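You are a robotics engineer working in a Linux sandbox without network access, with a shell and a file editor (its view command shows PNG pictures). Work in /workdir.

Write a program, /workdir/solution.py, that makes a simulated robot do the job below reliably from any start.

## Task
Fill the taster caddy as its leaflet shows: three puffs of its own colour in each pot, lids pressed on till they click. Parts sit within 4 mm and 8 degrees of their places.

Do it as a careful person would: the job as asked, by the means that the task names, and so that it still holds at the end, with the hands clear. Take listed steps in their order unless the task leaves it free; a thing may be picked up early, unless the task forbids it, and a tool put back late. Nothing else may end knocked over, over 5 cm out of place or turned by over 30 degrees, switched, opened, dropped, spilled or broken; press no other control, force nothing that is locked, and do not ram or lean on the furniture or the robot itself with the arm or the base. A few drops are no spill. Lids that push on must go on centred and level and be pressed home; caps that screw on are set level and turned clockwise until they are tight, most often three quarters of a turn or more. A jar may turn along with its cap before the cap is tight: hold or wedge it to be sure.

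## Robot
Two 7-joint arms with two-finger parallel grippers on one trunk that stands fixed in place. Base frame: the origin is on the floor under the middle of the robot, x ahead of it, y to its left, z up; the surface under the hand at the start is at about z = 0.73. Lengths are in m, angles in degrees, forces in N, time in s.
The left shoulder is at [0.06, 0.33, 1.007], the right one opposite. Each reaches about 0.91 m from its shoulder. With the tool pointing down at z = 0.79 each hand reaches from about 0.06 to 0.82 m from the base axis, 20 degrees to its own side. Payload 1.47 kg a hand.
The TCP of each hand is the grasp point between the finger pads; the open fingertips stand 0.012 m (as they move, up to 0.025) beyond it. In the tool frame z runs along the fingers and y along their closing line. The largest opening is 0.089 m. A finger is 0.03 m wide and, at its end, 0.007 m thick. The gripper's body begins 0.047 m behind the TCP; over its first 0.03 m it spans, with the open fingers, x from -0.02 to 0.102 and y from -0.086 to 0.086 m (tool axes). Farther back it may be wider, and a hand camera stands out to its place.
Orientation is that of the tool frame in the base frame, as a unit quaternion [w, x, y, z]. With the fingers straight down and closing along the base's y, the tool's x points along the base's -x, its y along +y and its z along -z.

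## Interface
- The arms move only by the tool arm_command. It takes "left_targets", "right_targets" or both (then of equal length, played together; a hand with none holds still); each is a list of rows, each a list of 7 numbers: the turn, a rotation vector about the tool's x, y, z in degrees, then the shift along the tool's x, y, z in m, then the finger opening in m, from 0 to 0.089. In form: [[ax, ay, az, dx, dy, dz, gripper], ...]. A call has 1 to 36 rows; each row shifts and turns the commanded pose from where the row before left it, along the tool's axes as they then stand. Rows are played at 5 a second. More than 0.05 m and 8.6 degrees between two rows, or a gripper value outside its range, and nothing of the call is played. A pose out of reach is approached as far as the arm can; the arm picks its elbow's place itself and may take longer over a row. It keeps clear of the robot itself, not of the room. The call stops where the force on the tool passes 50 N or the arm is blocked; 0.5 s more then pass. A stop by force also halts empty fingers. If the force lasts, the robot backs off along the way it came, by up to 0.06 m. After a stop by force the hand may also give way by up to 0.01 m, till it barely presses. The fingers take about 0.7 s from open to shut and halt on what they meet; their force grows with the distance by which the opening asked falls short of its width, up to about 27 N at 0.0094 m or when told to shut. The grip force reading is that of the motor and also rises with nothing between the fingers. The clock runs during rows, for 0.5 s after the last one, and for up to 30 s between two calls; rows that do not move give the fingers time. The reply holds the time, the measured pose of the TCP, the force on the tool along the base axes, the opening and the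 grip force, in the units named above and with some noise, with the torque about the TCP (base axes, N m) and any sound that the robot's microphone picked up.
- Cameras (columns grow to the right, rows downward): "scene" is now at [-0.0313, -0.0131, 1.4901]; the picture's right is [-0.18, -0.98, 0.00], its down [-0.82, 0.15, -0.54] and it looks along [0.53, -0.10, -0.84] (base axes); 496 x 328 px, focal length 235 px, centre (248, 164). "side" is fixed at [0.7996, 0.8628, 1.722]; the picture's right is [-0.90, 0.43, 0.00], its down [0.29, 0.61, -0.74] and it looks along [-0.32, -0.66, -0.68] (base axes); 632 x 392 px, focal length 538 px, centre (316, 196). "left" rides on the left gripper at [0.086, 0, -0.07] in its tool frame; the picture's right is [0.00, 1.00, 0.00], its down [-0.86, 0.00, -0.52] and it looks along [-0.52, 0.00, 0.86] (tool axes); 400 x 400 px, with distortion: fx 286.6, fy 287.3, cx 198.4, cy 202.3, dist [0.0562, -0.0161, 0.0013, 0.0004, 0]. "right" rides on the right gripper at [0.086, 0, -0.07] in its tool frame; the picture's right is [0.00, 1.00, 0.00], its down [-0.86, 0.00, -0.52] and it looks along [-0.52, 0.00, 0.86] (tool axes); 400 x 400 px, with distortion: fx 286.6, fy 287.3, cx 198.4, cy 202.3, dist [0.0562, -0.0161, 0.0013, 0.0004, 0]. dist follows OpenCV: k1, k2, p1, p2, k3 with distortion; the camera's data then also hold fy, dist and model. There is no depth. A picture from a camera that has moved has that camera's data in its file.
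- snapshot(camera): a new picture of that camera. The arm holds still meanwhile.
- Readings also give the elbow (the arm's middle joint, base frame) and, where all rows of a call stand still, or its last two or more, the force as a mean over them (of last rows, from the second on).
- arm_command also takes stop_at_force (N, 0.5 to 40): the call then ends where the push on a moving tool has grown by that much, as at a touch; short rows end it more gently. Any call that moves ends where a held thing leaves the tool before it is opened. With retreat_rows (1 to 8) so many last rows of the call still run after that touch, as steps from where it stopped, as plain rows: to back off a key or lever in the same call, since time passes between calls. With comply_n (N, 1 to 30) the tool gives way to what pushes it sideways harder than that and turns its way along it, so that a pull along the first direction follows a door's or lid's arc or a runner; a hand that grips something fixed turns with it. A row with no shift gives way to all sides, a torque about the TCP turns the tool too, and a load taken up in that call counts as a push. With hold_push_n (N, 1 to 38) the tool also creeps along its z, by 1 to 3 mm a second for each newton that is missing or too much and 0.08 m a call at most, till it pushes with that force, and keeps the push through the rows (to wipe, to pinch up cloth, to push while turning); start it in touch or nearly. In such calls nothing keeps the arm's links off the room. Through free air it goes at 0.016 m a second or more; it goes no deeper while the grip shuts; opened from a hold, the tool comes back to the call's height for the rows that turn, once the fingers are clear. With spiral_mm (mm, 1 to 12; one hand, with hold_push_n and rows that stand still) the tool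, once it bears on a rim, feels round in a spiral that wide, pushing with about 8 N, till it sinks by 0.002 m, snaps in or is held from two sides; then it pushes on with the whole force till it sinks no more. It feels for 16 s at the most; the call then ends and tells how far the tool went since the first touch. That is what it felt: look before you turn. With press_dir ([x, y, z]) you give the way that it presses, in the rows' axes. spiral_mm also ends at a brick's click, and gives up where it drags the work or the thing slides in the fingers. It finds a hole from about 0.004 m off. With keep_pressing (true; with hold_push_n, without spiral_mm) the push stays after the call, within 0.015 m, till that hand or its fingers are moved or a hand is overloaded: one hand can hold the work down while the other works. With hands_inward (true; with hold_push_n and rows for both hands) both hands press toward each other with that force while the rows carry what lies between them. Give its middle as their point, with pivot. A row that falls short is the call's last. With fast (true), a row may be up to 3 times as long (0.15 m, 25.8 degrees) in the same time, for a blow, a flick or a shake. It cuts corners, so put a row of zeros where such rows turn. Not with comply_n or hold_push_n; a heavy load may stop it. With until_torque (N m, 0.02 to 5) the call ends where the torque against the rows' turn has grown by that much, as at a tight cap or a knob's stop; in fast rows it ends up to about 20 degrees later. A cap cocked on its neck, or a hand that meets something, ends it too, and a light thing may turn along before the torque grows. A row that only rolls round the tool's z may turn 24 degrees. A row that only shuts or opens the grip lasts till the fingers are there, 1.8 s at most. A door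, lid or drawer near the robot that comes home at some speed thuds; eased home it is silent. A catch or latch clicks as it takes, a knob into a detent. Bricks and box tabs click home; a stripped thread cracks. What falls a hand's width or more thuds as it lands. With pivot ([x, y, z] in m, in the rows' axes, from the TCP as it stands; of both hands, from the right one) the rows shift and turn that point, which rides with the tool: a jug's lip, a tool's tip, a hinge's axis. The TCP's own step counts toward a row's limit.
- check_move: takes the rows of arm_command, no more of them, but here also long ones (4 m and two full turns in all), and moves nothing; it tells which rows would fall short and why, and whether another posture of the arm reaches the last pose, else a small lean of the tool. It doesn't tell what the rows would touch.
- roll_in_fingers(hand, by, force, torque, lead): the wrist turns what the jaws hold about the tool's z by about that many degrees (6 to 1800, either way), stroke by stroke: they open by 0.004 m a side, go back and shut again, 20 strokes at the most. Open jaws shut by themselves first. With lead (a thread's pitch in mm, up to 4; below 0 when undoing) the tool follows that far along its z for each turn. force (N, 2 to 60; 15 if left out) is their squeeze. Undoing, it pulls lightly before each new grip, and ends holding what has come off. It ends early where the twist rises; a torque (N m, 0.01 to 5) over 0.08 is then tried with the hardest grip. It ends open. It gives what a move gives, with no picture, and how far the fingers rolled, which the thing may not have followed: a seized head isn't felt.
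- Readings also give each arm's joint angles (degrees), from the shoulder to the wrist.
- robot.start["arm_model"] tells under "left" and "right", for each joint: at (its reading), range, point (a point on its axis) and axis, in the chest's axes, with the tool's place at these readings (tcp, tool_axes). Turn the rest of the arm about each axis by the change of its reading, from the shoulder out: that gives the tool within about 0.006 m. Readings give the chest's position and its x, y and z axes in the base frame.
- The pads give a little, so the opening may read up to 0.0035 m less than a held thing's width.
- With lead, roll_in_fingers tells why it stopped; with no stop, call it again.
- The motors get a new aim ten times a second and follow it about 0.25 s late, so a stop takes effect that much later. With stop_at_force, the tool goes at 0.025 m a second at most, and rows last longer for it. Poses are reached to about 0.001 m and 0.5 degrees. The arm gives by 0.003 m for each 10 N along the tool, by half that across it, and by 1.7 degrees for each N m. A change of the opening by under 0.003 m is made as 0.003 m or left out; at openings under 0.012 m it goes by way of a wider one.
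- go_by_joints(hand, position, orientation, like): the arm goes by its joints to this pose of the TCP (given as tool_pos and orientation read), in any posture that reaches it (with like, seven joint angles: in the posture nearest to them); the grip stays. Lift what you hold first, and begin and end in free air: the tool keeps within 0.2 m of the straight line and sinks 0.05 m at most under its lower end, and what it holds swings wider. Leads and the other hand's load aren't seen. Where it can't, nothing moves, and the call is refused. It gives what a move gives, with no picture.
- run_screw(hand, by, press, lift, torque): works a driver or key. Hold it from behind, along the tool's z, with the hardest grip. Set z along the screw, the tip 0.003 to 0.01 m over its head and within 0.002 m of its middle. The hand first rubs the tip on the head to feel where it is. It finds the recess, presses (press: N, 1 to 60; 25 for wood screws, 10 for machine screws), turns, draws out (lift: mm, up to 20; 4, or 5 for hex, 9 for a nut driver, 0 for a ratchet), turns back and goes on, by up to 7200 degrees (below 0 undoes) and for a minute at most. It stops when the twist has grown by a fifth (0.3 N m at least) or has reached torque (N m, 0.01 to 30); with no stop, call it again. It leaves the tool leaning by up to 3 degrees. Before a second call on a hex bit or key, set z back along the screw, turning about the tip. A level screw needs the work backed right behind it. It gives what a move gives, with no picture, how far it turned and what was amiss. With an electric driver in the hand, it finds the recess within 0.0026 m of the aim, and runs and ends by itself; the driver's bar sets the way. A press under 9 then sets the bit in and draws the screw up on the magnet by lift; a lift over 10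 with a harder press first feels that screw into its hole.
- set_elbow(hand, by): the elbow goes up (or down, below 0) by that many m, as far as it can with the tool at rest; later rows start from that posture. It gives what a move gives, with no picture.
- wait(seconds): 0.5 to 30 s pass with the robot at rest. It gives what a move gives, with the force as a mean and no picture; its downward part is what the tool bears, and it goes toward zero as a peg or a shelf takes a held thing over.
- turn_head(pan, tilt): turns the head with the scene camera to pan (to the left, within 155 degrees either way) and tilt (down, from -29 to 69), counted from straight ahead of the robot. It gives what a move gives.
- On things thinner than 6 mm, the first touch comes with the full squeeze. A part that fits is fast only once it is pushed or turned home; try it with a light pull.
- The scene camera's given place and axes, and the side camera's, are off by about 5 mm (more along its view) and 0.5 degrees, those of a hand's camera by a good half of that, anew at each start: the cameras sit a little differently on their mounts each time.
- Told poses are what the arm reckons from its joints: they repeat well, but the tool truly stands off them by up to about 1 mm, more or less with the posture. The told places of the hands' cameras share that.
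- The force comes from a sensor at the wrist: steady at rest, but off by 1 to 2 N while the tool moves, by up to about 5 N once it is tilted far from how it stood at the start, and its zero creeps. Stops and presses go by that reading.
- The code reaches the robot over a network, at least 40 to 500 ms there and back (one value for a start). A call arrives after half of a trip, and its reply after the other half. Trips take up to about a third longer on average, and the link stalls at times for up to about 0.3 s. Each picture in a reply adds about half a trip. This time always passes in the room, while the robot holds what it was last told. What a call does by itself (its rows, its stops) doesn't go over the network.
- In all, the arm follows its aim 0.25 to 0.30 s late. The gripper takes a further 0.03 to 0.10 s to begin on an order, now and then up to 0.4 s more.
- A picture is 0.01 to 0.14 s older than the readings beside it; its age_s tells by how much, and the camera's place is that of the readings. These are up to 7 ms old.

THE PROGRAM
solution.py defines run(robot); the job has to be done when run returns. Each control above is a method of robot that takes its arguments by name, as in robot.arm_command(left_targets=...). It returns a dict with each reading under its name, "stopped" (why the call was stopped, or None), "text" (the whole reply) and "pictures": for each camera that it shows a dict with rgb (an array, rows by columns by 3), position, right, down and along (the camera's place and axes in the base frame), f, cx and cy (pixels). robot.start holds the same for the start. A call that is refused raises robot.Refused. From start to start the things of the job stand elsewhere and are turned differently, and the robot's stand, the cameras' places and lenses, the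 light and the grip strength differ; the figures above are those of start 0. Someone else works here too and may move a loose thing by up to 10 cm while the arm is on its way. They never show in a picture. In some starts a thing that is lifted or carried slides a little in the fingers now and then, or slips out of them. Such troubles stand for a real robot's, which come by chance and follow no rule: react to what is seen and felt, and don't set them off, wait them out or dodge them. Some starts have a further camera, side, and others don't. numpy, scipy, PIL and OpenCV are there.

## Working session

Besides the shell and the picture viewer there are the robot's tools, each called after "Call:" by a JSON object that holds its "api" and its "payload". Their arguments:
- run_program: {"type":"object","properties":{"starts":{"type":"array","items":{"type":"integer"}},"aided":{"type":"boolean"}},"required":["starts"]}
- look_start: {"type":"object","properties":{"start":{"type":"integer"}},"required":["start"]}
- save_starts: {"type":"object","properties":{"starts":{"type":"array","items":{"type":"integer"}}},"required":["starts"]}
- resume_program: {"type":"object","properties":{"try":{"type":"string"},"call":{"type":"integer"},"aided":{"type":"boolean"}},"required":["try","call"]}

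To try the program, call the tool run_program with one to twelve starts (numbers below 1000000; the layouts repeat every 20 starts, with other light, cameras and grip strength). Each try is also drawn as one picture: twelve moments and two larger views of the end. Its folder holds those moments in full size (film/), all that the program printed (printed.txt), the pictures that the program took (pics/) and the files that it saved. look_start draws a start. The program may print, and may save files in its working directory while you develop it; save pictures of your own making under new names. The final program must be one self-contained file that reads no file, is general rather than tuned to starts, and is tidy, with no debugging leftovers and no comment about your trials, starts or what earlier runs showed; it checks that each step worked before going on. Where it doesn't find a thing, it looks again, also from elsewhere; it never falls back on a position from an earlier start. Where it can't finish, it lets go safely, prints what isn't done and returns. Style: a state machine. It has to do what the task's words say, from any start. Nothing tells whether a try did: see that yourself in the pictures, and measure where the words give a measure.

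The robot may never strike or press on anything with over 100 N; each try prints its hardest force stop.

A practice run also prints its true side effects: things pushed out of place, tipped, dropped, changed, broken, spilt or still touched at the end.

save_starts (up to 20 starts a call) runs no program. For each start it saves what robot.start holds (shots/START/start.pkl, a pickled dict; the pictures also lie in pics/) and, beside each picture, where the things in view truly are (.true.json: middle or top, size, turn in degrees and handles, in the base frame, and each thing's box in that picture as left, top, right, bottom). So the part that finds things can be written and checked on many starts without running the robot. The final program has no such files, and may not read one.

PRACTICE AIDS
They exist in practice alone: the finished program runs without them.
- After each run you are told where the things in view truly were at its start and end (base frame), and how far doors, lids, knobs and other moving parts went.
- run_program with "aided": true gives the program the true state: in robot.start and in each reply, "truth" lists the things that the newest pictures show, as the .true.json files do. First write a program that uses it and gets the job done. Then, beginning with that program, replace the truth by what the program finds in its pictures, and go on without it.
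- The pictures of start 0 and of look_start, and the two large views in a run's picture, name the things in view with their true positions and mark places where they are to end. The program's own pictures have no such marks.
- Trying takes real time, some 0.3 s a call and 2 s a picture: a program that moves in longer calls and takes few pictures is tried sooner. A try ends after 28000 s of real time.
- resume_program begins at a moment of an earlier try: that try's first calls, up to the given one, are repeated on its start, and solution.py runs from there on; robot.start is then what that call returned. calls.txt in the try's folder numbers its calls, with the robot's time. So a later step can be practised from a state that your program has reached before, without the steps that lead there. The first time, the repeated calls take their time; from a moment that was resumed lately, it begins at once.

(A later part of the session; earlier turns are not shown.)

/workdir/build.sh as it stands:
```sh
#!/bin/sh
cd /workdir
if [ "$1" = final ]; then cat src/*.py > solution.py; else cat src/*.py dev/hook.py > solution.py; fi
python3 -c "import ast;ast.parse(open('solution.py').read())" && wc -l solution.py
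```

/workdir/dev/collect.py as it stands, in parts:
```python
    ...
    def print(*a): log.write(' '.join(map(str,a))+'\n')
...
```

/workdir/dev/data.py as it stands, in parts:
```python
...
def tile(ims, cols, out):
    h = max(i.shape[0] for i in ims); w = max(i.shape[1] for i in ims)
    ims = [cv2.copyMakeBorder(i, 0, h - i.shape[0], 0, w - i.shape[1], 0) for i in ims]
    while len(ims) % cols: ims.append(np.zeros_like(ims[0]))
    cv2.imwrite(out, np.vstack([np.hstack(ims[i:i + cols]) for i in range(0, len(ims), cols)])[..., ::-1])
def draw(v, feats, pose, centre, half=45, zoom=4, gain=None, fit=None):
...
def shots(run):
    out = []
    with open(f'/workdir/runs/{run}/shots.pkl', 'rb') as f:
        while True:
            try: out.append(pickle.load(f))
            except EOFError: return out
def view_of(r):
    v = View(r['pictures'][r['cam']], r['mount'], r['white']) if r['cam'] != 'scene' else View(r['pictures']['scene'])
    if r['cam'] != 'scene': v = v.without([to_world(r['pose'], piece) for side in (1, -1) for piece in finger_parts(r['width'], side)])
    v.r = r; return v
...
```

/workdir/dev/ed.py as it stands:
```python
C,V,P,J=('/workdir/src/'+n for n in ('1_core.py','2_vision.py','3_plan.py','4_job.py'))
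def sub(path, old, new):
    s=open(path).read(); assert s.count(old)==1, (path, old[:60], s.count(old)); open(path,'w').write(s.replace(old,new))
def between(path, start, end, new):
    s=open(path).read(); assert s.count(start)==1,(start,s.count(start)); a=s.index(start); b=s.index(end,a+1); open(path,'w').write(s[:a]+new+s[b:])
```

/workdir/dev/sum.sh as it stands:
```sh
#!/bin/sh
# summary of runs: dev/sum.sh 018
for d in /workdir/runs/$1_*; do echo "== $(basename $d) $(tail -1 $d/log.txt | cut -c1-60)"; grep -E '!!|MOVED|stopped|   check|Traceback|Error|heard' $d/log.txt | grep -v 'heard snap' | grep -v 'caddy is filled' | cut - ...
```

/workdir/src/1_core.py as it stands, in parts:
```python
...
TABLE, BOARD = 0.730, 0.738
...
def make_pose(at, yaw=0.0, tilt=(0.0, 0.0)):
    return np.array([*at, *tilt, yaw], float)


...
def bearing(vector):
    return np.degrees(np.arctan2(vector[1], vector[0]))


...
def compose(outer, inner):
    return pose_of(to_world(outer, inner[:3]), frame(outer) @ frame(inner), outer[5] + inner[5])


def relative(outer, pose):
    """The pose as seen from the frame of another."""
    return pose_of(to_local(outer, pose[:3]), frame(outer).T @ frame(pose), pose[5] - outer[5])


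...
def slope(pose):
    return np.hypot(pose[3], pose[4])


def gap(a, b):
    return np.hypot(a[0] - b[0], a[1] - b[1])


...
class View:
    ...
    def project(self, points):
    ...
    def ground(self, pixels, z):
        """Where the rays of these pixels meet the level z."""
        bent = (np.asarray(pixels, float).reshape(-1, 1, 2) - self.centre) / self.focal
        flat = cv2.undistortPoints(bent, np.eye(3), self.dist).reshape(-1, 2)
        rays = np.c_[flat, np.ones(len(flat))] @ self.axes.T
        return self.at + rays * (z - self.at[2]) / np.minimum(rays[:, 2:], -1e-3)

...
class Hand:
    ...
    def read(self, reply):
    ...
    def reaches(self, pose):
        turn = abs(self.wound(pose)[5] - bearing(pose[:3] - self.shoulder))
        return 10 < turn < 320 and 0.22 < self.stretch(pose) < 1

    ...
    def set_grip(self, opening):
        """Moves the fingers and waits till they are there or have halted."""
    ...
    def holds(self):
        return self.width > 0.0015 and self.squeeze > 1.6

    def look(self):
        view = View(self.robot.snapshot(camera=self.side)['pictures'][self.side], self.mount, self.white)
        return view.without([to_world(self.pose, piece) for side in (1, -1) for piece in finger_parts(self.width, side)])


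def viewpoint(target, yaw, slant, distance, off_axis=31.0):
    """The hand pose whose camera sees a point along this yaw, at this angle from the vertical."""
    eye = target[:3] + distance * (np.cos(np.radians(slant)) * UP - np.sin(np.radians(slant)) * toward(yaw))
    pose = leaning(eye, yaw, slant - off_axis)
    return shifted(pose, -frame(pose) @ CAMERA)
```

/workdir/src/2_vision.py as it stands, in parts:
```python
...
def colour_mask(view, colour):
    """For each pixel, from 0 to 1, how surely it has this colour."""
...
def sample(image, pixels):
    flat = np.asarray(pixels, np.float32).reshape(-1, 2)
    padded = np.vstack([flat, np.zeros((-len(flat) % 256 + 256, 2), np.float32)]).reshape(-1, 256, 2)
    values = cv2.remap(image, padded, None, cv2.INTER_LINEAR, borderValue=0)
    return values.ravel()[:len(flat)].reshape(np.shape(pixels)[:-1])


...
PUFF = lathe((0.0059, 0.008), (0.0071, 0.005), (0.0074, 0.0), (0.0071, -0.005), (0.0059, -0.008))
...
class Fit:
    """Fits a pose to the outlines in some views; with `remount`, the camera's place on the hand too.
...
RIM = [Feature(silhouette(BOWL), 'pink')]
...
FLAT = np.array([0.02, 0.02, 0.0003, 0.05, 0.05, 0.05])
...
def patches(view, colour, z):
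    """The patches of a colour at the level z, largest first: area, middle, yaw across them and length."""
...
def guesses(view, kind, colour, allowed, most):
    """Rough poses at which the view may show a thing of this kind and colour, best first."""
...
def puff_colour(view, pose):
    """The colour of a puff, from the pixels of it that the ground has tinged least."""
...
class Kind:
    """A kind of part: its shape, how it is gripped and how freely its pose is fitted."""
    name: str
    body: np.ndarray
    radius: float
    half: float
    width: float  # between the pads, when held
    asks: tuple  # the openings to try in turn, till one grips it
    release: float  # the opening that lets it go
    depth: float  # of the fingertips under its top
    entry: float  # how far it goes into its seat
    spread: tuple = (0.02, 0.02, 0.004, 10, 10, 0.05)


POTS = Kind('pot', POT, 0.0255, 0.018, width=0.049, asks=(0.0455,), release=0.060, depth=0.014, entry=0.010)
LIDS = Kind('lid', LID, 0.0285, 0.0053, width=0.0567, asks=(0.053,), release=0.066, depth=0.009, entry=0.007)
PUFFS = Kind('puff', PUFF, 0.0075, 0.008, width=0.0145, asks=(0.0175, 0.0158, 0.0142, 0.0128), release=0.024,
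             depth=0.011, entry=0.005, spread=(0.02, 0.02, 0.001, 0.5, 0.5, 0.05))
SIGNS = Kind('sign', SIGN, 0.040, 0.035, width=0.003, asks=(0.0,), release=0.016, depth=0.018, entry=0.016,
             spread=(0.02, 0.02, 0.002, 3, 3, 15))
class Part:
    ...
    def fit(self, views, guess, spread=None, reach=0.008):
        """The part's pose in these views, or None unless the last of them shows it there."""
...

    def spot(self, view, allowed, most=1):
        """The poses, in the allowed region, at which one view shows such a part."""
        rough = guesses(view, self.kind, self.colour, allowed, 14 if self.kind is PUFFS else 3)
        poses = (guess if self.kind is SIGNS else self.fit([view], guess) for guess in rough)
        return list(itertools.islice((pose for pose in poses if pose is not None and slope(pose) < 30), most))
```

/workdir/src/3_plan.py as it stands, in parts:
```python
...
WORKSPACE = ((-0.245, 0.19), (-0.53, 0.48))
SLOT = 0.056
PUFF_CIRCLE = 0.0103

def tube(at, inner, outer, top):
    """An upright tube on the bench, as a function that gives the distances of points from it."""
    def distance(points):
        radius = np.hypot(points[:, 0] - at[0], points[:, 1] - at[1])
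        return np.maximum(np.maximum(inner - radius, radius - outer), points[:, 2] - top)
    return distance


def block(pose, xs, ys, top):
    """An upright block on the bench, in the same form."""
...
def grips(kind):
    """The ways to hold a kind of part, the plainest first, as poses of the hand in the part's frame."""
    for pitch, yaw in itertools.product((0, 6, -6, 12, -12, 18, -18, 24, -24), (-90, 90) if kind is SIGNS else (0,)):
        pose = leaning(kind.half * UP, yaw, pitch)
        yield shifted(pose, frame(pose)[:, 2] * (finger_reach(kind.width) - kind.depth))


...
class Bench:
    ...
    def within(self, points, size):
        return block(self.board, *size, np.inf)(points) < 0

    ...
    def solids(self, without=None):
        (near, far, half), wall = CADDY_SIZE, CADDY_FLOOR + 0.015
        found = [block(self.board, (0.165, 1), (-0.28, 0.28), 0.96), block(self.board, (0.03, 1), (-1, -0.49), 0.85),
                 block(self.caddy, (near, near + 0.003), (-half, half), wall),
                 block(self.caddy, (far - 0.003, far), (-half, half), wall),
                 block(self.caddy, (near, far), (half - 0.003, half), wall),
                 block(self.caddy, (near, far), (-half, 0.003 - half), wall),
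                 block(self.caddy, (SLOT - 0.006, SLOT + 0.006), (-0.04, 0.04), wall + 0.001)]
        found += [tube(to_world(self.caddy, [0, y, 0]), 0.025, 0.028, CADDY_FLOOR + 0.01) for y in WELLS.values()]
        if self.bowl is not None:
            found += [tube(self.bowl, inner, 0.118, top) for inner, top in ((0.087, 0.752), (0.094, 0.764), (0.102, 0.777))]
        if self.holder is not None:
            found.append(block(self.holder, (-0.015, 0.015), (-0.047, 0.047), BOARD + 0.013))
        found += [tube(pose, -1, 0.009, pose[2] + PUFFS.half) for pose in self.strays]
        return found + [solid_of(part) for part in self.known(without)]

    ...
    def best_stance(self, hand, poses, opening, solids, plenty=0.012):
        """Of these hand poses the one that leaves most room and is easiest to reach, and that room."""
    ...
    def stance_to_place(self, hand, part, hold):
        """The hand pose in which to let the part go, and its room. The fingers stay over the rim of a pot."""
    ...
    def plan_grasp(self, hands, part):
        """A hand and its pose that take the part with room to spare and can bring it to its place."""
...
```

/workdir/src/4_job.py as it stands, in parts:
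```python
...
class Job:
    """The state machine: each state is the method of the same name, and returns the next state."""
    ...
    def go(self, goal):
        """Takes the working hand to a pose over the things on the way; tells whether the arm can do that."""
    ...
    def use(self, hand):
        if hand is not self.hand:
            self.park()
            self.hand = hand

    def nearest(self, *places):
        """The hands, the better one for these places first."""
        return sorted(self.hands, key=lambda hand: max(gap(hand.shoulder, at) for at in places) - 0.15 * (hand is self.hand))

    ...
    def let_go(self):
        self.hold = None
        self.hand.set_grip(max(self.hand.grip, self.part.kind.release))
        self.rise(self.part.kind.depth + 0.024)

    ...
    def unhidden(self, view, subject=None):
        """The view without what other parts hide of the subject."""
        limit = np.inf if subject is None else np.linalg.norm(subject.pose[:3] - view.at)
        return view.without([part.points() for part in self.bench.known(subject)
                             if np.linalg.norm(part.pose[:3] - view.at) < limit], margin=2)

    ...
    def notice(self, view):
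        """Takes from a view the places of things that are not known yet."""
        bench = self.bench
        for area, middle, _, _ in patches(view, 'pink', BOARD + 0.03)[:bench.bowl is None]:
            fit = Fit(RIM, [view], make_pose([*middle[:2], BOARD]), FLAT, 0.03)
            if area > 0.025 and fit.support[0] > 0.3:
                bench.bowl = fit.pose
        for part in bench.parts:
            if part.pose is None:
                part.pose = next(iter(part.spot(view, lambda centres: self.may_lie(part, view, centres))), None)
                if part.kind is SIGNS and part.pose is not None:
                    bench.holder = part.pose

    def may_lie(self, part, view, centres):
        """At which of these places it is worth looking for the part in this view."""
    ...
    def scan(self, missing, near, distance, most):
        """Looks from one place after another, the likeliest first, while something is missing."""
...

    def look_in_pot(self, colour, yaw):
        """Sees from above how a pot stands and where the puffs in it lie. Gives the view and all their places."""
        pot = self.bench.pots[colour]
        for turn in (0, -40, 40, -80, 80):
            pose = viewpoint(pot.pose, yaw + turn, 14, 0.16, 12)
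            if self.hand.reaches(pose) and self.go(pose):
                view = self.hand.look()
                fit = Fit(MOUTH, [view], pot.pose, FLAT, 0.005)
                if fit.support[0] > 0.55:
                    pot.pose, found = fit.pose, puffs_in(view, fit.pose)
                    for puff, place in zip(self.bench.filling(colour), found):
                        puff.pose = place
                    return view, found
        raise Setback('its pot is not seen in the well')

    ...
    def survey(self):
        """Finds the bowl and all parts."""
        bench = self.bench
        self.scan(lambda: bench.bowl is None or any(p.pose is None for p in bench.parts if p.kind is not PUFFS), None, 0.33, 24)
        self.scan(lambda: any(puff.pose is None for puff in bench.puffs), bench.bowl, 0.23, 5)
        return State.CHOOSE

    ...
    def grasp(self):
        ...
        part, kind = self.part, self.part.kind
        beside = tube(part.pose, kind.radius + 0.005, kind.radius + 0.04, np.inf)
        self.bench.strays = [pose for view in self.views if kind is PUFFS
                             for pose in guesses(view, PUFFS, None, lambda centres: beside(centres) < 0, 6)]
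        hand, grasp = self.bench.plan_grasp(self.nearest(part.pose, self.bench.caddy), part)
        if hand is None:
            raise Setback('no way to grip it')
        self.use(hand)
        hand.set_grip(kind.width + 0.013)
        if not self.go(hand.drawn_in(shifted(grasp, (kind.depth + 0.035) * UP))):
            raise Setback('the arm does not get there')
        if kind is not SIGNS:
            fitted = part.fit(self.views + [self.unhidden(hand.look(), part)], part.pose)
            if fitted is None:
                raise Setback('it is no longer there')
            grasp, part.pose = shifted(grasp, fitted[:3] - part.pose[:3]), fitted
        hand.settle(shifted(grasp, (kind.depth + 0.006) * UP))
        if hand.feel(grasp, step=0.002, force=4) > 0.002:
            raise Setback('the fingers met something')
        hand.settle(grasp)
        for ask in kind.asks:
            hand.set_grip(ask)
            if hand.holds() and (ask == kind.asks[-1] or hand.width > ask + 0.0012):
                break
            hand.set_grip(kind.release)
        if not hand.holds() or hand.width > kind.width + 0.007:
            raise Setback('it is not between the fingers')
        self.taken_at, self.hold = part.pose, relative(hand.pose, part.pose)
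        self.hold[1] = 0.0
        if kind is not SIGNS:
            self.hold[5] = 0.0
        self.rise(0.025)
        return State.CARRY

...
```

```bash
cd /workdir && python3 - <<'E'
exec(open('dev/ed.py').read())
sub(V,"    asks: tuple  # the openings to try in turn, till one grips it\n    release: float  # the opening that lets it go\n","    ask: float  # the opening that grips it\n    clear: float  # the opening that clears it\n")
sub(V,"asks=(0.0455,), release=0.060","ask=0.0455, clear=0.061"); sub(V,"asks=(0.053,), release=0.066","ask=0.053, clear=0.068"); sub(V,"asks=(0.0,), release=0.016","ask=0.0, clear=0.016")
sub(V,"""asks=(0.0175, 0.0158, 0.0142, 0.0128), release=0.024,
             depth=0.011, entry=0.005, spread""","""ask=0.0125, clear=0.024, depth=0.011, entry=0.005,
             spread""")
sub(J,'''        for ask in kind.asks:
            hand.set_grip(ask)
            if hand.holds() and (ask == kind.asks[-1] or hand.width > ask + 0.0012):
                break
            hand.set_grip(kind.release)
''','''        hand.set_grip(kind.ask)
''')
for f in (P,J):
    s=open(f).read().replace('kind.release','kind.clear').replace('kind.width + 0.013','kind.clear'); open(f,'w').write(s)
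E
cat >> dev/data.py <<'E'
class FakeRobot:
    start={'chest position':[0,0,1.007]}
    for s in ('left','right'): start.update({s+'_orientation':[0,0,1,0],s+'_tool_pos':[.4,.3 if s=='left' else -.3,1],s+'_joint angles':[0,0,0,0,0,0,-150],s+'_wrist_force':[0,0,0],s+'_gripper_width':.02,s+'_finger_force':0})
def job_at(r):
    j=Job(FakeRobot); b=j.bench; b.board=b.caddy=r['caddy']; b.bowl=r['bowl']
    for p,(pose,placed) in zip(b.parts,r['poses']): p.pose,p.placed=pose,placed
    b.holder=b.sign.pose if not b.sign.placed else None
    j.part=b.parts[r['part']] if r['part'] is not None else None
    j.hand=j.hands[r['side']=='left']; j.hand.pose=r['pose']; j.hand.width=r['width']; j.hold=r['hold']
    return j
def shot(run,n): return [r for r in shots(run) if r['n']==n][0]
E
python3 - <<'E'
exec(open('dev/data.py').read())
S={r['n']:r for r in shots('018_start3')}
for n in (66,67):
    j=job_at(S[n]); v=j.unhidden(view_of(S[n]),j.part); f=Fit(j.part.features,[v],j.part.pose,PUFFS.spread,0.0045)
    px=v.project(f.pose[:3]+np.vstack([PUFF*.8,PUFF*.6])); rgb=np.stack([sample(v.rgb[...,c],px) for c in range(3)],-1)
    print(n,f.support,f.count,puff_colour(v,f.pose),rgb.mean(0),v.rgb[int(px[0,1])+30,int(px[0,0])],S[n]['white'])
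j=job_at(S[70]); p=j.part; beside=tube(p.pose,0.0125,0.0475,np.inf)
for n in (69,70):
    v=j.unhidden(view_of(S[n]),p); print([((g[:2]-p.pose[:2])*1e3).round() for g in guesses(v,PUFFS,None,lambda c:beside(c)<0,6)])
print(j.bench.plan_grasp(j.hands,p), gap(p.pose,j.bench.bowl))
tile([np.dstack([np.uint8(255*colour_mask(view_of(S[n]),'puff'))]*3)[::-1,::-1] for n in (66,67,69,70)],4,'/tmp/v/m.png')
r=shot('018_start0',107); j=job_at(r); b=j.bench; p=j.part
for g in list(grips(SIGNS))[:8]:
    for h in j.hands:
        pose=compose(p.pose,g); print(h.side,g[3:].round(),round(b.best_stance(h,[pose],SIGNS.clear,b.solids(p))[0],4),round(b.stance_to_place(h,p,relative(g,np.zeros(6)))[0],4),end=' | ')
    print()
E
```

```text
66 [0.] [0.] red [63.16526  18.433086  7.50456 ] [155.4878    90.20697  119.251915] [1.0933334  1.0087912  0.89726025]
67 [0.] [0.] red [52.971806  14.865813   6.2675776] [141.7683    81.2854   109.221375] [1.0933334  1.0087912  0.89726025]
[]
[]
(None, None) 0.0930107078521152
right [  0.   0. -90.] 0.0018 0.008 | left [  0.   0. -90.] -inf 0.008 | 
right [-0.  0. 90.] 0.0018 0.008 | left [-0.  0. 90.] -inf 0.008 | 
right [ -6.  -0. -90.] 0.0018 0.008 | left [ -6.  -0. -90.] -inf 0.008 | 
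right [ 6. -0. 90.] 0.0018 0.008 | left [ 6. -0. 90.] -inf 0.008 | 
right [  6.   0. -90.] 0.0018 0.008 | left [  6.   0. -90.] -inf 0.008 | 
right [-6.  0. 90.] 0.0018 0.008 | left [-6.  0. 90.] -inf 0.008 | 
right [-12.  -0. -90.] 0.0018 0.008 | left [-12.  -0. -90.] -inf 0.008 | 
right [12. -0. 90.] 0.0019 0.008 | left [12. -0. 90.] -inf 0.008 | 
```

View /tmp/v/m.png

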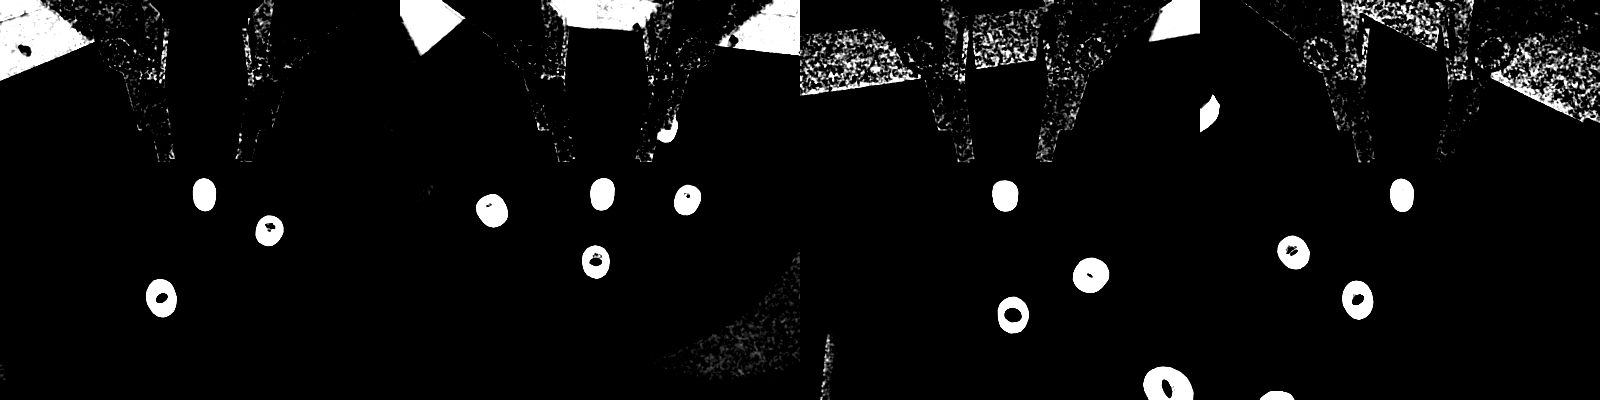

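```bash
cd /workdir && python3 - <<'E'
exec(open('dev/data.py').read())
S=shots('018_start3')
r=[r for r in S if r['n']==66][0]
print([(p[:3].round(3).tolist(),pl) for p,pl in r['poses'][6:9]], r['bowl'].round(3))
for a,b in zip(S,S[1:]):
    if a['bowl'] is None and b['bowl'] is not None: n0=a['n']; print('bowl from',a['n'])
    for k in (6,7,8):
        if a['poses'][k][0] is None and b['poses'][k][0] is not None: print(k,'from',a['n'],b['poses'][k][0][:3].round(3))
v=view_of(S[n0-1]); im=draw(v,RIM,r['bowl'],v.ground([[200,200]],0.75)[0],half=200,zoom=1)
im2=cv2.imread('start0/pics/000_side.png')[...,::-1]
S0=shots('018_start0'); 
tile([im,S0[105]['pictures'][S0[105]['cam']]['rgb'][::-1,::-1].copy(),S0[0]['pictures']['scene']['rgb']],3,'/tmp/v/m.png')
E
```

```text
[([0.469, 0.126, 0.756], True), ([0.472, 0.375, 0.75], False), ([0.472, 0.375, 0.75], False)] [ 0.451  0.433  0.738  0.003 -0.     0.   ]
bowl from 14
6 from 19 [0.431 0.391 0.75 ]
7 from 19 [0.472 0.375 0.75 ]
8 from 24 [0.472 0.375 0.75 ]
6 from 65 [0.469 0.126 0.756]
7 from 68 [0.413 0.348 0.75 ]
```

View /tmp/v/m.png

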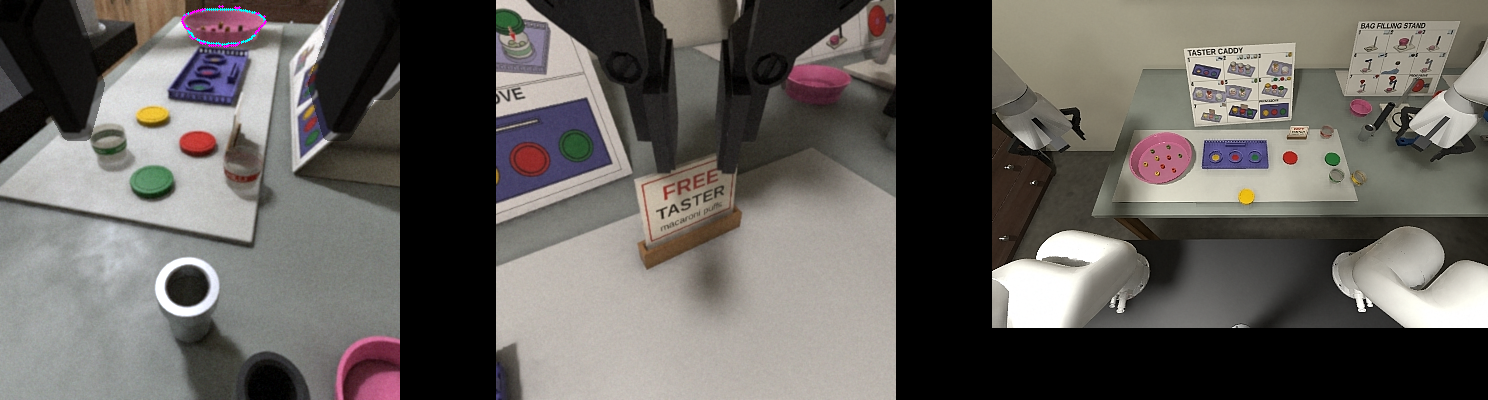

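```bash
cd /workdir && python3 - <<'E'
exec(open('dev/data.py').read())
S0=shots('018_start0'); v=view_of(S0[0]); c=S0[-1]['caddy']
for bot,top in (((202,125),(192,47)),((300,122),(298,42))):
    b=v.ground([bot],0.73)[0]; 
    print('foot',(b-c[:3]).round(3),[ (v.ground([top],z)[0]-c[:3]*[1,1,0]).round(3).tolist() for z in (0.88,0.92,0.96,1.0)])
E
```

```text
foot [ 0.188  0.177 -0.013] [[0.527, 0.234, 0.88], [0.459, 0.217, 0.92], [0.392, 0.2, 0.96], [0.324, 0.184, 1.0]]
foot [ 0.205 -0.248 -0.013] [[0.567, -0.255, 0.88], [0.497, -0.24, 0.92], [0.427, -0.224, 0.96], [0.356, -0.209, 1.0]]
```

```bash
cd /workdir && python3 - <<'E'
exec(open('dev/ed.py').read())
sub(P,"""        found = [block(self.board, (0.165, 1), (-0.28, 0.28), 0.96), block(self.board, (0.03, 1), (-1, -0.49), 0.85),
                 block(self.caddy, (near, near + 0.003), (-half, half), wall),
""","""        found = [block(self.board, xs, ys, top) for xs, ys, top in KEEP_OUT]
        found += [block(self.caddy, (near, near + 0.003), (-half, half), wall),
""")
s=open(P).read()
for l in ("block(self.caddy, (far - 0.003","block(self.caddy, (near, far), (half","block(self.caddy, (near, far), (-half","block(self.caddy, (SLOT"):
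    s=s.replace("                 "+l,"                  "+l)
open(P,'w').write(s)
sub(P,"SLOT = 0.056\n","""# The leaning leaflet behind the board and the neighbouring work place: x range, y range and top.
KEEP_OUT = (((0.165, 1), (-0.28, 0.28), 0.80), ((0.19, 1), (-0.28, 0.28), 0.87), ((0.215, 1), (-0.28, 0.28), 1.02),
            ((0.03, 1), (-1, -0.49), 0.85))
SLOT = 0.056
""")
sub(V,"        return list(itertools.islice((pose for pose in poses if pose is not None and slope(pose) < 30), most))","        return next((pose for pose in poses if pose is not None and slope(pose) < 30 and allowed(pose[None, :3])[0]), None)")
sub(V,'''    def spot(self, view, allowed, most=1):
        """The poses, in the allowed region, at which one view shows such a part."""''','''    def spot(self, view, allowed):
        """A pose, in the allowed region, at which one view shows such a part, or None."""''')
sub(J,"next(iter(part.spot(view, lambda centres: self.may_lie(part, view, centres))), None)","part.spot(view, lambda centres: self.may_lie(part, view, centres))")
sub(J,"if area > 0.025 and fit.support[0] > 0.3:","if area > 0.025 and fit.support[0] > 0.3 and gap(fit.pose, view.at) < 0.35:")
E
python3 - <<'E'
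exec(open('dev/data.py').read())
for run in ('018_start3','018_start0'):
  S=shots(run); L=[r for r in S if r['state']=='LOCATE' and 3<=r['part']<12]
  for a,b in list(zip(L[::2],L[1::2]))[:6]:
    g=make_pose([*(a['caddy'][:2]+[-0.017+.01,0.276-.01]),BOARD])
    f=Fit(RIM,[view_of(a),view_of(b)],g,FLAT,0.02); print(a['n'],((f.pose-a['caddy'])[:2]*1e3).round(1),f.support.round(2),f.count,((a['bowl']-a['caddy'])[:2]*1e3).round(1))
E
```

```text
43 [-13.7 278. ] [0.5 0. ] [25.  0.] [-24.3 312.4]
48 [-16.4 279.7] [0.46 0.42] [6. 5.] [-24.3 312.4]
53 [-14.9 276.7] [0.79 0.  ] [15.  0.] [-24.3 312.4]
58 [-15.1 277.5] [0.57 0.04] [29.  1.] [-24.3 312.4]
61 [-19.4 278.6] [0.   0.75] [ 0. 21.] [-24.3 312.4]
66 [-18.9 278.1] [0.07 0.62] [ 2. 30.] [-24.3 312.4]
42 [-13.7 277. ] [0.65 0.  ] [32.  0.] [-14.8 282.2]
47 [-17.9 277.6] [0.31 0.5 ] [4. 6.] [-14.8 282.2]
52 [-15.1 274.9] [0.84 0.36] [16.  4.] [-14.8 282.2]
57 [-15.  276.4] [0.82 0.12] [41.  3.] [-14.8 282.2]
62 [-18.  277.8] [0.04 0.83] [ 1. 43.] [-14.8 282.2]
67 [-12.7 277.1] [0.75 0.15] [39.  6.] [-14.8 282.2]
```

```bash
cd /workdir && python3 - <<'E'
exec(open('dev/ed.py').read())
between(J,"        for area, middle, _, _ in patches(view, 'pink'","        for part in bench.parts:\n            if part.pose is None:","""        for area, middle, _, _ in patches(view, 'pink', BOARD + 0.03)[:1]:
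            if area > 0.025 and (bench.bowl is None or gap(middle, view.at) < 0.12):
                fit = Fit(RIM, [view], make_pose([*middle[:2], BOARD]), FLAT, 0.03)
                if fit.support[0] > 0.3 and fit.count[0] > 35 and bench.within(fit.pose[None, :3], WORKSPACE)[0]:
                    bench.bowl = fit.pose
""")
sub(J,"    def look_in_pot(self","""    def look_in_bowl(self):
        \"\"\"Looks at the whole bowl from above, and from other sides while puffs are missing.\"\"\"
        self.use(self.nearest(self.bench.bowl)[0])
        for turn in (40, 100, 160, 220):
            pose = viewpoint(self.bench.bowl, bearing(self.bench.bowl[:3] - self.hand.shoulder) + self.hand.outward * turn, 10, 0.26, 20)
            if self.hand.reaches(pose) and self.go(pose):
                self.notice(self.hand.look())
                if all(puff.pose is not None for puff in self.bench.puffs):
                    return

    def look_in_pot(self""")
sub(J,"        self.scan(lambda: any(puff.pose is None for puff in bench.puffs), bench.bowl, 0.23, 5)\n","        if bench.bowl is not None:\n            self.look_in_bowl()\n")
E
sed -i 's/if name == .survey.: extra = \(.*\) bowl {job.bench.bowl is not None}/if name == "survey": extra = \1 bowl {((job.bench.bowl - job.bench.caddy)[:2] * 1e3).round()}/' dev/hook.py; ./build.sh
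```

```text
1425 solution.py
```

Call:
{"api": "run_program", "payload": {"starts": [3,14,16,1], "aided": true}}

```text
start 3: the program ran to its end; ended at 1273 s after 1003 calls; force stops 0; side effects: none; picture: runs/019_start3/film.png
truly, at the start (base frame, m): cheese pot middle [0.303, -0.138, 0.756], turned 70.0 degrees; cheese puff middle [0.44, 0.457, 0.75], turned 48.0 degrees; cheese puff middle [0.399, 0.405, 0.75], turned -173.0 degrees; cheese puff middle [0.467, 0.419, 0.75], turned 59.0 degrees; chilli pot middle [0.596, -0.208, 0.756], turned 99.0 degrees; chilli puff middle [0.431, 0.392, 0.75], turned 155.0 degrees; chilli puff middle [0.414, 0.347, 0.75], turned 119.0 degrees; chilli puff middle [0.472, 0.375, 0.75], turned -62.0 degrees; seaweed pot middle [0.401, -0.195, 0.756], turned 93.0 degrees; seaweed puff middle [0.501, 0.444, 0.75], turned 173.0 degrees; seaweed puff middle [0.522, 0.385, 0.75], turned 153.0 degrees; seaweed puff middle [0.48, 0.333, 0.75], turned -161.0 degrees; taster sign middle [0.574, -0.13, 0.773], turned -90.0 degrees; yellow pot lid middle [0.424, -0.083, 0.743], turned -11.0 degrees; red pot lid middle [0.52, -0.145, 0.743], turned -174.0 degrees; green pot lid middle [0.483, -0.245, 0.743], turned -90.0 degrees
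truly, at the end (base frame, m): cheese pot middle [0.475, 0.199, 0.76], turned 80.0 degrees; cheese puff middle [0.479, 0.21, 0.754], turned -46.0 degrees; cheese puff middle [0.477, 0.189, 0.753], turned 59.0 degrees; cheese puff middle [0.466, 0.202, 0.754], turned 42.0 degrees; chilli pot middle [0.475, 0.122, 0.76], turned 137.0 degrees; chilli puff middle [0.473, 0.112, 0.754], turned 96.0 degrees; chilli puff middle [0.484, 0.127, 0.753], turned 147.0 degrees; chilli puff middle [0.467, 0.13, 0.753], turned 150.0 degrees; seaweed pot middle [0.475, 0.047, 0.76], turned 106.0 degrees; seaweed puff middle [0.476, 0.037, 0.754], turned 142.0 degrees; seaweed puff middle [0.463, 0.047, 0.754], turned -6.0 degrees; seaweed puff middle [0.479, 0.054, 0.754], turned 126.0 degrees; taster sign middle [0.575, -0.131, 0.773], turned -90.0 degrees; yellow pot lid middle [0.475, 0.199, 0.775], turned 20.0 degrees; red pot lid middle [0.475, 0.122, 0.775], turned 146.0 degrees; green pot lid middle [0.475, 0.047, 0.775], turned -70.0 degrees
15 of 16

start 14: the program ran to its end; ended at 541 s after 356 calls; force stops 0; side effects: none; picture: runs/019_start14/film.png
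truly, at the start (base frame, m): cheese pot middle [0.554, -0.421, 0.754], turned 130.0 degrees; cheese puff middle [0.59, 0.357, 0.75], turned 48.0 degrees; cheese puff middle [0.549, 0.305, 0.75], turned -173.0 degrees; cheese puff middle [0.617, 0.319, 0.75], turned 59.0 degrees; chilli pot middle [0.437, -0.32, 0.755], turned 176.0 degrees; chilli puff middle [0.581, 0.292, 0.75], turned 155.0 degrees; chilli puff middle [0.564, 0.247, 0.75], turned 119.0 degrees; chilli puff middle [0.622, 0.275, 0.75], turned -62.0 degrees; seaweed pot middle [0.55, -0.323, 0.756], turned 85.0 degrees; seaweed puff middle [0.651, 0.344, 0.75], turned 173.0 degrees; seaweed puff middle [0.671, 0.284, 0.75], turned 153.0 degrees; seaweed puff middle [0.63, 0.233, 0.75], turned -161.0 degrees; taster sign middle [0.724, -0.23, 0.773], turned -90.0 degrees; yellow pot lid middle [0.454, -0.107, 0.743], turned -102.0 degrees; red pot lid middle [0.713, -0.368, 0.743], turned -166.0 degrees; green pot lid middle [0.633, -0.345, 0.743], turned -90.0 degrees
truly, at the end (base frame, m): cheese pot middle [0.627, 0.096, 0.76], turned 179.0 degrees; cheese puff middle [0.638, 0.092, 0.753], turned 171.0 degrees; cheese puff middle [0.622, 0.086, 0.754], turned 64.0 degrees; cheese puff middle [0.62, 0.101, 0.753], turned 102.0 degrees; chilli pot middle [0.626, 0.02, 0.76], turned -153.0 degrees; chilli puff middle [0.581, 0.292, 0.75], turned 155.0 degrees; chilli puff middle [0.564, 0.247, 0.75], turned 119.0 degrees; chilli puff middle [0.622, 0.275, 0.75], turned -62.0 degrees; seaweed pot middle [0.626, -0.055, 0.76], turned 114.0 degrees; seaweed puff middle [0.651, 0.344, 0.75], turned 173.0 degrees; seaweed puff middle [0.671, 0.284, 0.75], turned 153.0 degrees; seaweed puff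 middle [0.63, 0.233, 0.75], turned -161.0 degrees; taster sign middle [0.724, -0.23, 0.773], turned -90.0 degrees; yellow pot lid middle [0.454, -0.107, 0.743], turned -102.0 degrees; red pot lid middle [0.713, -0.368, 0.743], turned -166.0 degrees; green pot lid middle [0.633, -0.345, 0.743], turned -90.0 degrees
6 of 16

start 16: the program ran to its end; ended at 718 s after 673 calls; force stops 0; side effects: none; picture: runs/019_start16/film.png
truly, at the start (base frame, m): cheese pot middle [0.659, 0.04, 0.756], turned -71.0 degrees; cheese puff middle [0.49, 0.457, 0.75], turned 48.0 degrees; cheese puff middle [0.449, 0.405, 0.75], turned -173.0 degrees; cheese puff middle [0.517, 0.419, 0.75], turned 59.0 degrees; chilli pot middle [0.452, -0.323, 0.753], turned 77.0 degrees; chilli puff middle [0.481, 0.392, 0.75], turned 155.0 degrees; chilli puff middle [0.464, 0.347, 0.75], turned 119.0 degrees; chilli puff middle [0.522, 0.375, 0.75], turned -62.0 degrees; seaweed pot middle [0.443, -0.21, 0.756], turned 103.0 degrees; seaweed puff middle [0.551, 0.444, 0.75], turned 173.0 degrees; seaweed puff middle [0.572, 0.385, 0.75], turned 153.0 degrees; seaweed puff middle [0.53, 0.333, 0.75], turned -161.0 degrees; taster sign middle [0.624, -0.13, 0.773], turned -90.0 degrees; yellow pot lid middle [0.423, -0.112, 0.743], turned -2.0 degrees; red pot lid middle [0.635, -0.251, 0.743], turned -27.0 degrees; green pot lid middle [0.533, -0.245, 0.743], turned -90.0 degrees
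truly, at the end (base frame, m): cheese pot middle [0.525, 0.197, 0.76], turned -23.0 degrees; cheese puff middle [0.522, 0.208, 0.754], turned -33.0 degrees; cheese puff middle [0.536, 0.202, 0.754], turned 4.0 degrees; cheese puff middle [0.52, 0.186, 0.753], turned 76.0 degrees; chilli pot middle [0.525, 0.119, 0.76], turned 108.0 degrees; chilli puff middle [0.53, 0.128, 0.754], turned 94.0 degrees; chilli puff middle [0.515, 0.119, 0.754], turned 110.0 degrees; chilli puff middle [0.53, 0.111, 0.753], turned -179.0 degrees; seaweed pot middle [0.525, 0.044, 0.76], turned 112.0 degrees; seaweed puff middle [0.514, 0.043, 0.754], turned 153.0 degrees; seaweed puff middle [0.535, 0.047, 0.753], turned 157.0 degrees; seaweed puff middle [0.528, 0.034, 0.753], turned 66.0 degrees; taster sign middle [0.582, 0.12, 0.777], turned -90.0 degrees; yellow pot lid middle [0.525, 0.197, 0.775], turned 29.0 degrees; red pot lid middle [0.525, 0.119, 0.775], turned -17.0 degrees; green pot lid middle [0.525, 0.044, 0.775], turned -80.0 degrees
16 of 16

start 1: the program ran to its end; ended at 636 s after 489 calls; force stops 0; side effects: none; picture: runs/019_start1/film.png
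truly, at the start (base frame, m): cheese pot middle [0.451, -0.245, 0.756], turned -147.0 degrees; cheese puff middle [0.59, 0.257, 0.75], turned 48.0 degrees; cheese puff middle [0.549, 0.205, 0.75], turned -173.0 degrees; cheese puff middle [0.617, 0.219, 0.75], turned 59.0 degrees; chilli pot middle [0.454, -0.445, 0.756], turned -28.0 degrees; chilli puff middle [0.581, 0.192, 0.75], turned 155.0 degrees; chilli puff middle [0.564, 0.147, 0.75], turned 119.0 degrees; chilli puff middle [0.622, 0.175, 0.75], turned -62.0 degrees; seaweed pot middle [0.553, -0.465, 0.756], turned 142.0 degrees; seaweed puff middle [0.651, 0.244, 0.75], turned 173.0 degrees; seaweed puff middle [0.671, 0.184, 0.75], turned 153.0 degrees; seaweed puff middle [0.63, 0.133, 0.75], turned -161.0 degrees; taster sign middle [0.724, -0.33, 0.773], turned -90.0 degrees; yellow pot lid middle [0.66, -0.291, 0.743], turned 50.0 degrees; red pot lid middle [0.781, -0.418, 0.742], turned -7.0 degrees; green pot lid middle [0.633, -0.445, 0.743], turned -90.0 degrees
truly, at the end (base frame, m): cheese pot middle [0.626, -0.004, 0.76], turned -126.0 degrees; cheese puff middle [0.632, -0.016, 0.754], turned 89.0 degrees; cheese puff middle [0.617, -0.01, 0.753], turned 165.0 degrees; cheese puff middle [0.623, 0.005, 0.753], turned 82.0 degrees; chilli pot middle [0.626, -0.08, 0.76], turned 13.0 degrees; chilli puff middle [0.62, -0.072, 0.754], turned -177.0 degrees; chilli puff middle [0.623, -0.091, 0.754], turned 87.0 degrees; chilli puff middle [0.637, -0.079, 0.754], turned 174.0 degrees; seaweed pot middle [0.627, -0.156, 0.76], turned -177.0 degrees; seaweed puff middle [0.651, 0.244, 0.75], turned 173.0 degrees; seaweed puff middle [0.671, 0.184, 0.75], turned 153.0 degrees; seaweed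 puff middle [0.629, 0.133, 0.75], turned -162.0 degrees; taster sign middle [0.724, -0.33, 0.773], turned -90.0 degrees; yellow pot lid middle [0.66, -0.291, 0.743], turned 50.0 degrees; red pot lid middle [0.781, -0.418, 0.742], turned -7.0 degrees; green pot lid middle [0.633, -0.445, 0.743], turned -90.0 degrees
9 of 16
```

```bash
cd /workdir; dev/sum.sh 019 200 16; grep -h survey runs/019_*/log.txt
```

```text
== 019_start1 [489 636s] end 77 pictures
[17 23s]    check left hand would fall short: row 4 (row 4: the arm is stretched; short by 0.073 m and 0.0 degrees; no clear posture reaches the last pose from here; it does with the tool turned by [-
[402 518s] !! CARRY, a green puff: its pot is not seen in the well
[402 518s] !! CARRY, a green puff: its pot is not seen in the well
[429 554s] !! CARRY, a green puff: its pot is not seen in the well
[429 554s] !! CARRY, a green puff: its pot is not seen in the well
[456 588s] !! CARRY, a green puff: its pot is not seen in the well
[456 588s] !! CARRY, a green puff: its pot is not seen in the well
[483 623s] !! CARRY, a green puff: its pot is not seen in the well
[483 623s] !! CARRY, a green puff: its pot is not seen in the well
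[489 636s] !! Not in place: a green puff, a green puff, a green puff, the yellow lid, the red lid, the green lid, the sign
== 019_start14 [356 540s] end 69 pictures
[17 26s]    check left hand would fall short: row 4 (row 4: the arm is stretched; short by 0.018 m and 0.0 degrees; no clear posture reaches the last pose from here; it does with the tool turned by [-
[32 53s]    check right hand would fall short: row 4 (row 4: the arm is stretched; short by 0.037 m and 0.0 degrees; no clear posture reaches the last pose from here; it does with the tool turned by [
[297 457s] !! GRASP, a red puff: no way to grip it
[305 467s] !! GRASP, a red puff: no way to grip it
[313 477s] !! GRASP, a red puff: no way to grip it
[321 488s] !! GRASP, a red puff: no way to grip it
[329 498s] !! GRASP, a red puff: no way to grip it
[337 509s] !! GRASP, a red puff: no way to grip it
[345 520s] !! GRASP, a red puff: no way to grip it
[353 530s] !! GRASP, a red puff: no way to grip it
[356 540s] !! Not in place: a red puff, a red puff, a red puff, a green puff, a green puff, a green puff, the yellow lid, the red lid, the green lid, the sign
== 019_start16 [673 718s] end 102 pictures
[34 48s]    check right hand would fall short: row 4 (row 4: the arm is stretched; short by 0.027 m and 0.0 degrees; no clear posture reaches the last pose from here; it does with the tool turned by [
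== 019_start3 [1003 1272s] end 164 pictures
[682 856s] !! GRASP, the sign: it slipped out of the fingers
[699 880s]    stopped stopped in row 2 (right hand): the held thing left the tool; the comma w 0.0028
[699 880s] !! GRASP, the sign: it slipped out of the fingers
[770 970s] !! INSERT, the sign: it does not go into its place
[773 972s]    MOVED seaweed pot [0.475, 0.044, 0.76] -> [0.475, 0.048, 0.76] tilt 0
[773 972s]    MOVED green pot lid [0.475, 0.044, 0.775] -> [0.475, 0.048, 0.775] tilt 0
[823 1031s] !! INSERT, the sign: it does not go into its place
[831 1042s]    MOVED taster sign [0.532, 0.119, 0.803] -> [0.575, -0.131, 0.773] tilt 5
[1003 1272s] !! Not in place: the sign
[57 80s] survey  -> CHOOSE #17  bowl [-17. 276.] pics 17
[69 117s] survey  -> CHOOSE #20  bowl [-15. 295.] pics 20
[56 76s] survey  -> CHOOSE #17  bowl [-18. 274.] pics 17
[73 105s] survey  -> CHOOSE #23  bowl [-17. 276.] pics 23
```

```bash
cd /workdir && awk -F'[][ ]' '$2>=665 && $2<=860' runs/019_start3/log.txt | cut -c1-210; awk '$1>=676 && $1<=684 || $1>=696 && $1<=701' runs/019_start3/joints.txt | sed 's/\] \[[^]]*\]/]/' | cut -c1-100; tail -32 runs/019_start3/log.txt | head -12 | cut -c1-150
```

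```text
[667 836s] locate the sign -> GRASP #107 at [ 0.5745 -0.1302  0.7731] err [ 0.5 -0.2  0.1] tilt 2/2
[675 849s]    feel [ 0.5  0.7 -0.1] f [-0.9  0.2 -0.2]
[682 856s] !! GRASP, the sign: it slipped out of the fingers
[684 859s] recover the sign -> LOCATE #107 
[687 862s] locate the sign -> GRASP #108 at [ 0.5751 -0.1306  0.7735] err [0.1 0.4 0.5] tilt 4/5
[692 872s]    feel [-0.5  0.3 -0.1] f [-0.7 -0.3  0. ]
[699 880s]    stopped stopped in row 2 (right hand): the held thing left the tool; the comma w 0.0028
[699 880s] !! GRASP, the sign: it slipped out of the fingers
[701 883s] recover the sign -> LOCATE #108 
[704 886s] locate the sign -> GRASP #109 at [ 0.5754 -0.1302  0.7729] err [ 0.4 -0.2 -0.1] tilt 4/5
[712 899s]    feel [ 0.6 -0.2 -0.6] f [-0.4  0.1 -0.1]
[719 907s] grasp the sign -> CARRY #109  right hand [ -0.   4. -90.] w 0.0028 hold [ -0.2   0.  -42.4] [ 0.2  0.1 90.2]
[722 910s] carry the sign -> INSERT #110 at [0.5306 0.1207 0.808 ] err [-0.4  0.7  5. ] tilt 0/0 right hand [ -0.  -0. -90.] w 0.0028 hold [ -0.2   0.  -42.4] [ 0.2  0.1 90.2]
[727 917s]    feel [0.  0.5 6.8] f [ 0.  -0.3  0.1]
[731 923s]    feel [-0.  -0.5  6.6] f [-0.4  0.2  0.4]
[735 928s]    feel [ 0.2 -0.1 20.6] f [-0.7 -0.2  0. ]
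[741 936s]    feel [0.4 0.6 6.8] f [-1.4  0.   0.2]
[747 944s]    feel [ 0.6 -0.2  6.8] f [ 0.4 -0.1  0.1]
[751 950s]    feel [ 0.1 -0.   6.7] f [-1.1  0.1  0.2]
[757 956s]    feel [-0.4 -0.2 20.1] f [-0.5 -0.4 -0.5]
[763 963s]    feel [-0.   0.4 22.2] f [-0.1 -0.4  0.1]
[769 969s]    feel [-0.5 -0.3 21.6] f [-0.3 -0.8 -0.2]
[770 970s] !! INSERT, the sign: it does not go into its place
[770 970s] recover the sign -> CARRY #110 
[773 972s]    MOVED seaweed pot [0.475, 0.044, 0.76] -> [0.475, 0.048, 0.76] tilt 0
[773 972s]    MOVED green pot lid [0.475, 0.044, 0.775] -> [0.475, 0.048, 0.775] tilt 0
[773 972s] carry the sign -> INSERT #111 at [0.5323 0.1198 0.808 ] err [0.3 0.8 5. ] tilt 0/1 right hand [ -0.  -0. -90.] w 0.0028 hold [ -0.2   0.  -42.4] [ 0.2  0.1 90.2]
[778 977s]    feel [-0.4 -0.1 21.6] f [-0.7  0.   0.9]
[784 984s]    feel [ 0.4  0.1 21.6] f [-0.5  0.   0.7]
[790 992s]    feel [ 0.2 -0.4  7.1] f [-0.2  0.2  0. ]
[796 1000s]    feel [-0.  -0.7  6.9] f [-0.4 -0.1  0.3]
[800 1006s]    feel [0.3 0.2 6.8] f [0.2 0.1 0.1]
[804 1011s]    feel [-0.8  0.4 20.7] f [-0.6  1.   0.2]
[810 1017s]    feel [ 0.4 -0.2 21.9] f [-1.  -0.4  0.1]
[816 1023s]    feel [ 0.5 -0.3 21.5] f [-0.7  0.   0.9]
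[822 1030s]    feel [ 0.4 -0.3 22.4] f [-0.9 -0.8  0.2]
[823 1031s] !! INSERT, the sign: it does not go into its place
[823 1031s] recover the sign -> PUT_BACK #111 
[826 1036s]    feel [-0.7  0.3 14.7] f [-0.4  2.  -0.9]
[828 1038s] put_back the sign -> LOCATE #111 
[831 1042s]    MOVED taster sign [0.532, 0.119, 0.803] -> [0.575, -0.131, 0.773] tilt 5
[831 1042s] locate the sign -> SEARCH #112 at [ 0.5746 -0.1296  0.7887] err [-0.4  1.4 15.7] tilt 4/5
676 a right [0.5768, -0.1305, 0.8156] 0.016 0.0 [-1.1, 0.3, -0.2]
677 a right [0.5748, -0.1297, 0.8139] 0.016 0.1 [-0.8, -0.2, -0.3]
678 a right [0.5762, -0.1307, 0.8146] 0.016 0.1 [-0.6, 0.0, -0.7]
679 a right [0.5762, -0.1295, 0.8149] 0.016 0.0 [-0.4, 0.0, -0.4]
680 a right [0.5757, -0.1296, 0.8148] 0.0028 25.0 [-1.7, -0.4, -0.4]
681 a right [0.5757, -0.1296, 0.8148] 0.0028 25.2 [-2.1, -0.4, -0.5]
682 a right [0.5757, -0.1298, 0.8397] 0.0 19.7 [-0.6, -0.2, 0.1]
683 a right [0.5757, -0.1297, 0.8395] 0.016 0.0 [-0.7, -0.4, -0.1]
684 a right [0.5765, -0.1295, 0.8816] 0.016 0.1 [-0.4, -0.1, -0.3]
696 a right [0.5787, -0.1298, 0.8148] 0.016 0.0 [-0.5, -0.2, -0.1]
697 a right [0.5783, -0.1296, 0.8155] 0.0028 24.4 [-1.5, -0.2, -0.2]
698 a right [0.5783, -0.1296, 0.8155] 0.0028 25.2 [-1.9, -0.5, -0.5]
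699 a right [0.5783, -0.1301, 0.8407] 0.0 22.3 [-0.3, -0.1, -0.4]
700 a right [0.5783, -0.1301, 0.8406] 0.016 0.1 [-0.2, -0.2, -0.6]
701 a right [0.5787, -0.1301, 0.8832] 0.016 0.1 [-0.6, -0.1, 0.2]
[735 928s]    feel [ 0.2 -0.1 20.6] f [-0.7 -0.2  0. ]
[741 936s]    feel [0.4 0.6 6.8] f [-1.4  0.   0.2]
[747 944s]    feel [ 0.6 -0.2  6.8] f [ 0.4 -0.1  0.1]
[751 950s]    feel [ 0.1 -0.   6.7] f [-1.1  0.1  0.2]
[757 956s]    feel [-0.4 -0.2 20.1] f [-0.5 -0.4 -0.5]
[763 963s]    feel [-0.   0.4 22.2] f [-0.1 -0.4  0.1]
[769 969s]    feel [-0.5 -0.3 21.6] f [-0.3 -0.8 -0.2]
[770 970s] !! INSERT, the sign: it does not go into its place
[770 970s] recover the sign -> CARRY #110 
[773 972s]    MOVED seaweed pot [0.475, 0.044, 0.76] -> [0.475, 0.048, 0.76] tilt 0
[773 972s]    MOVED green pot lid [0.475, 0.044, 0.775] -> [0.475, 0.048, 0.775] tilt 0
[773 972s] carry the sign -> INSERT #111 at [0.5323 0.1198 0.808 ] err [0.3 0.8 5. ] tilt 0/1 right hand [ -0.  -0. -90.] w 0.0028 hold [ -0.2   0.  -
```

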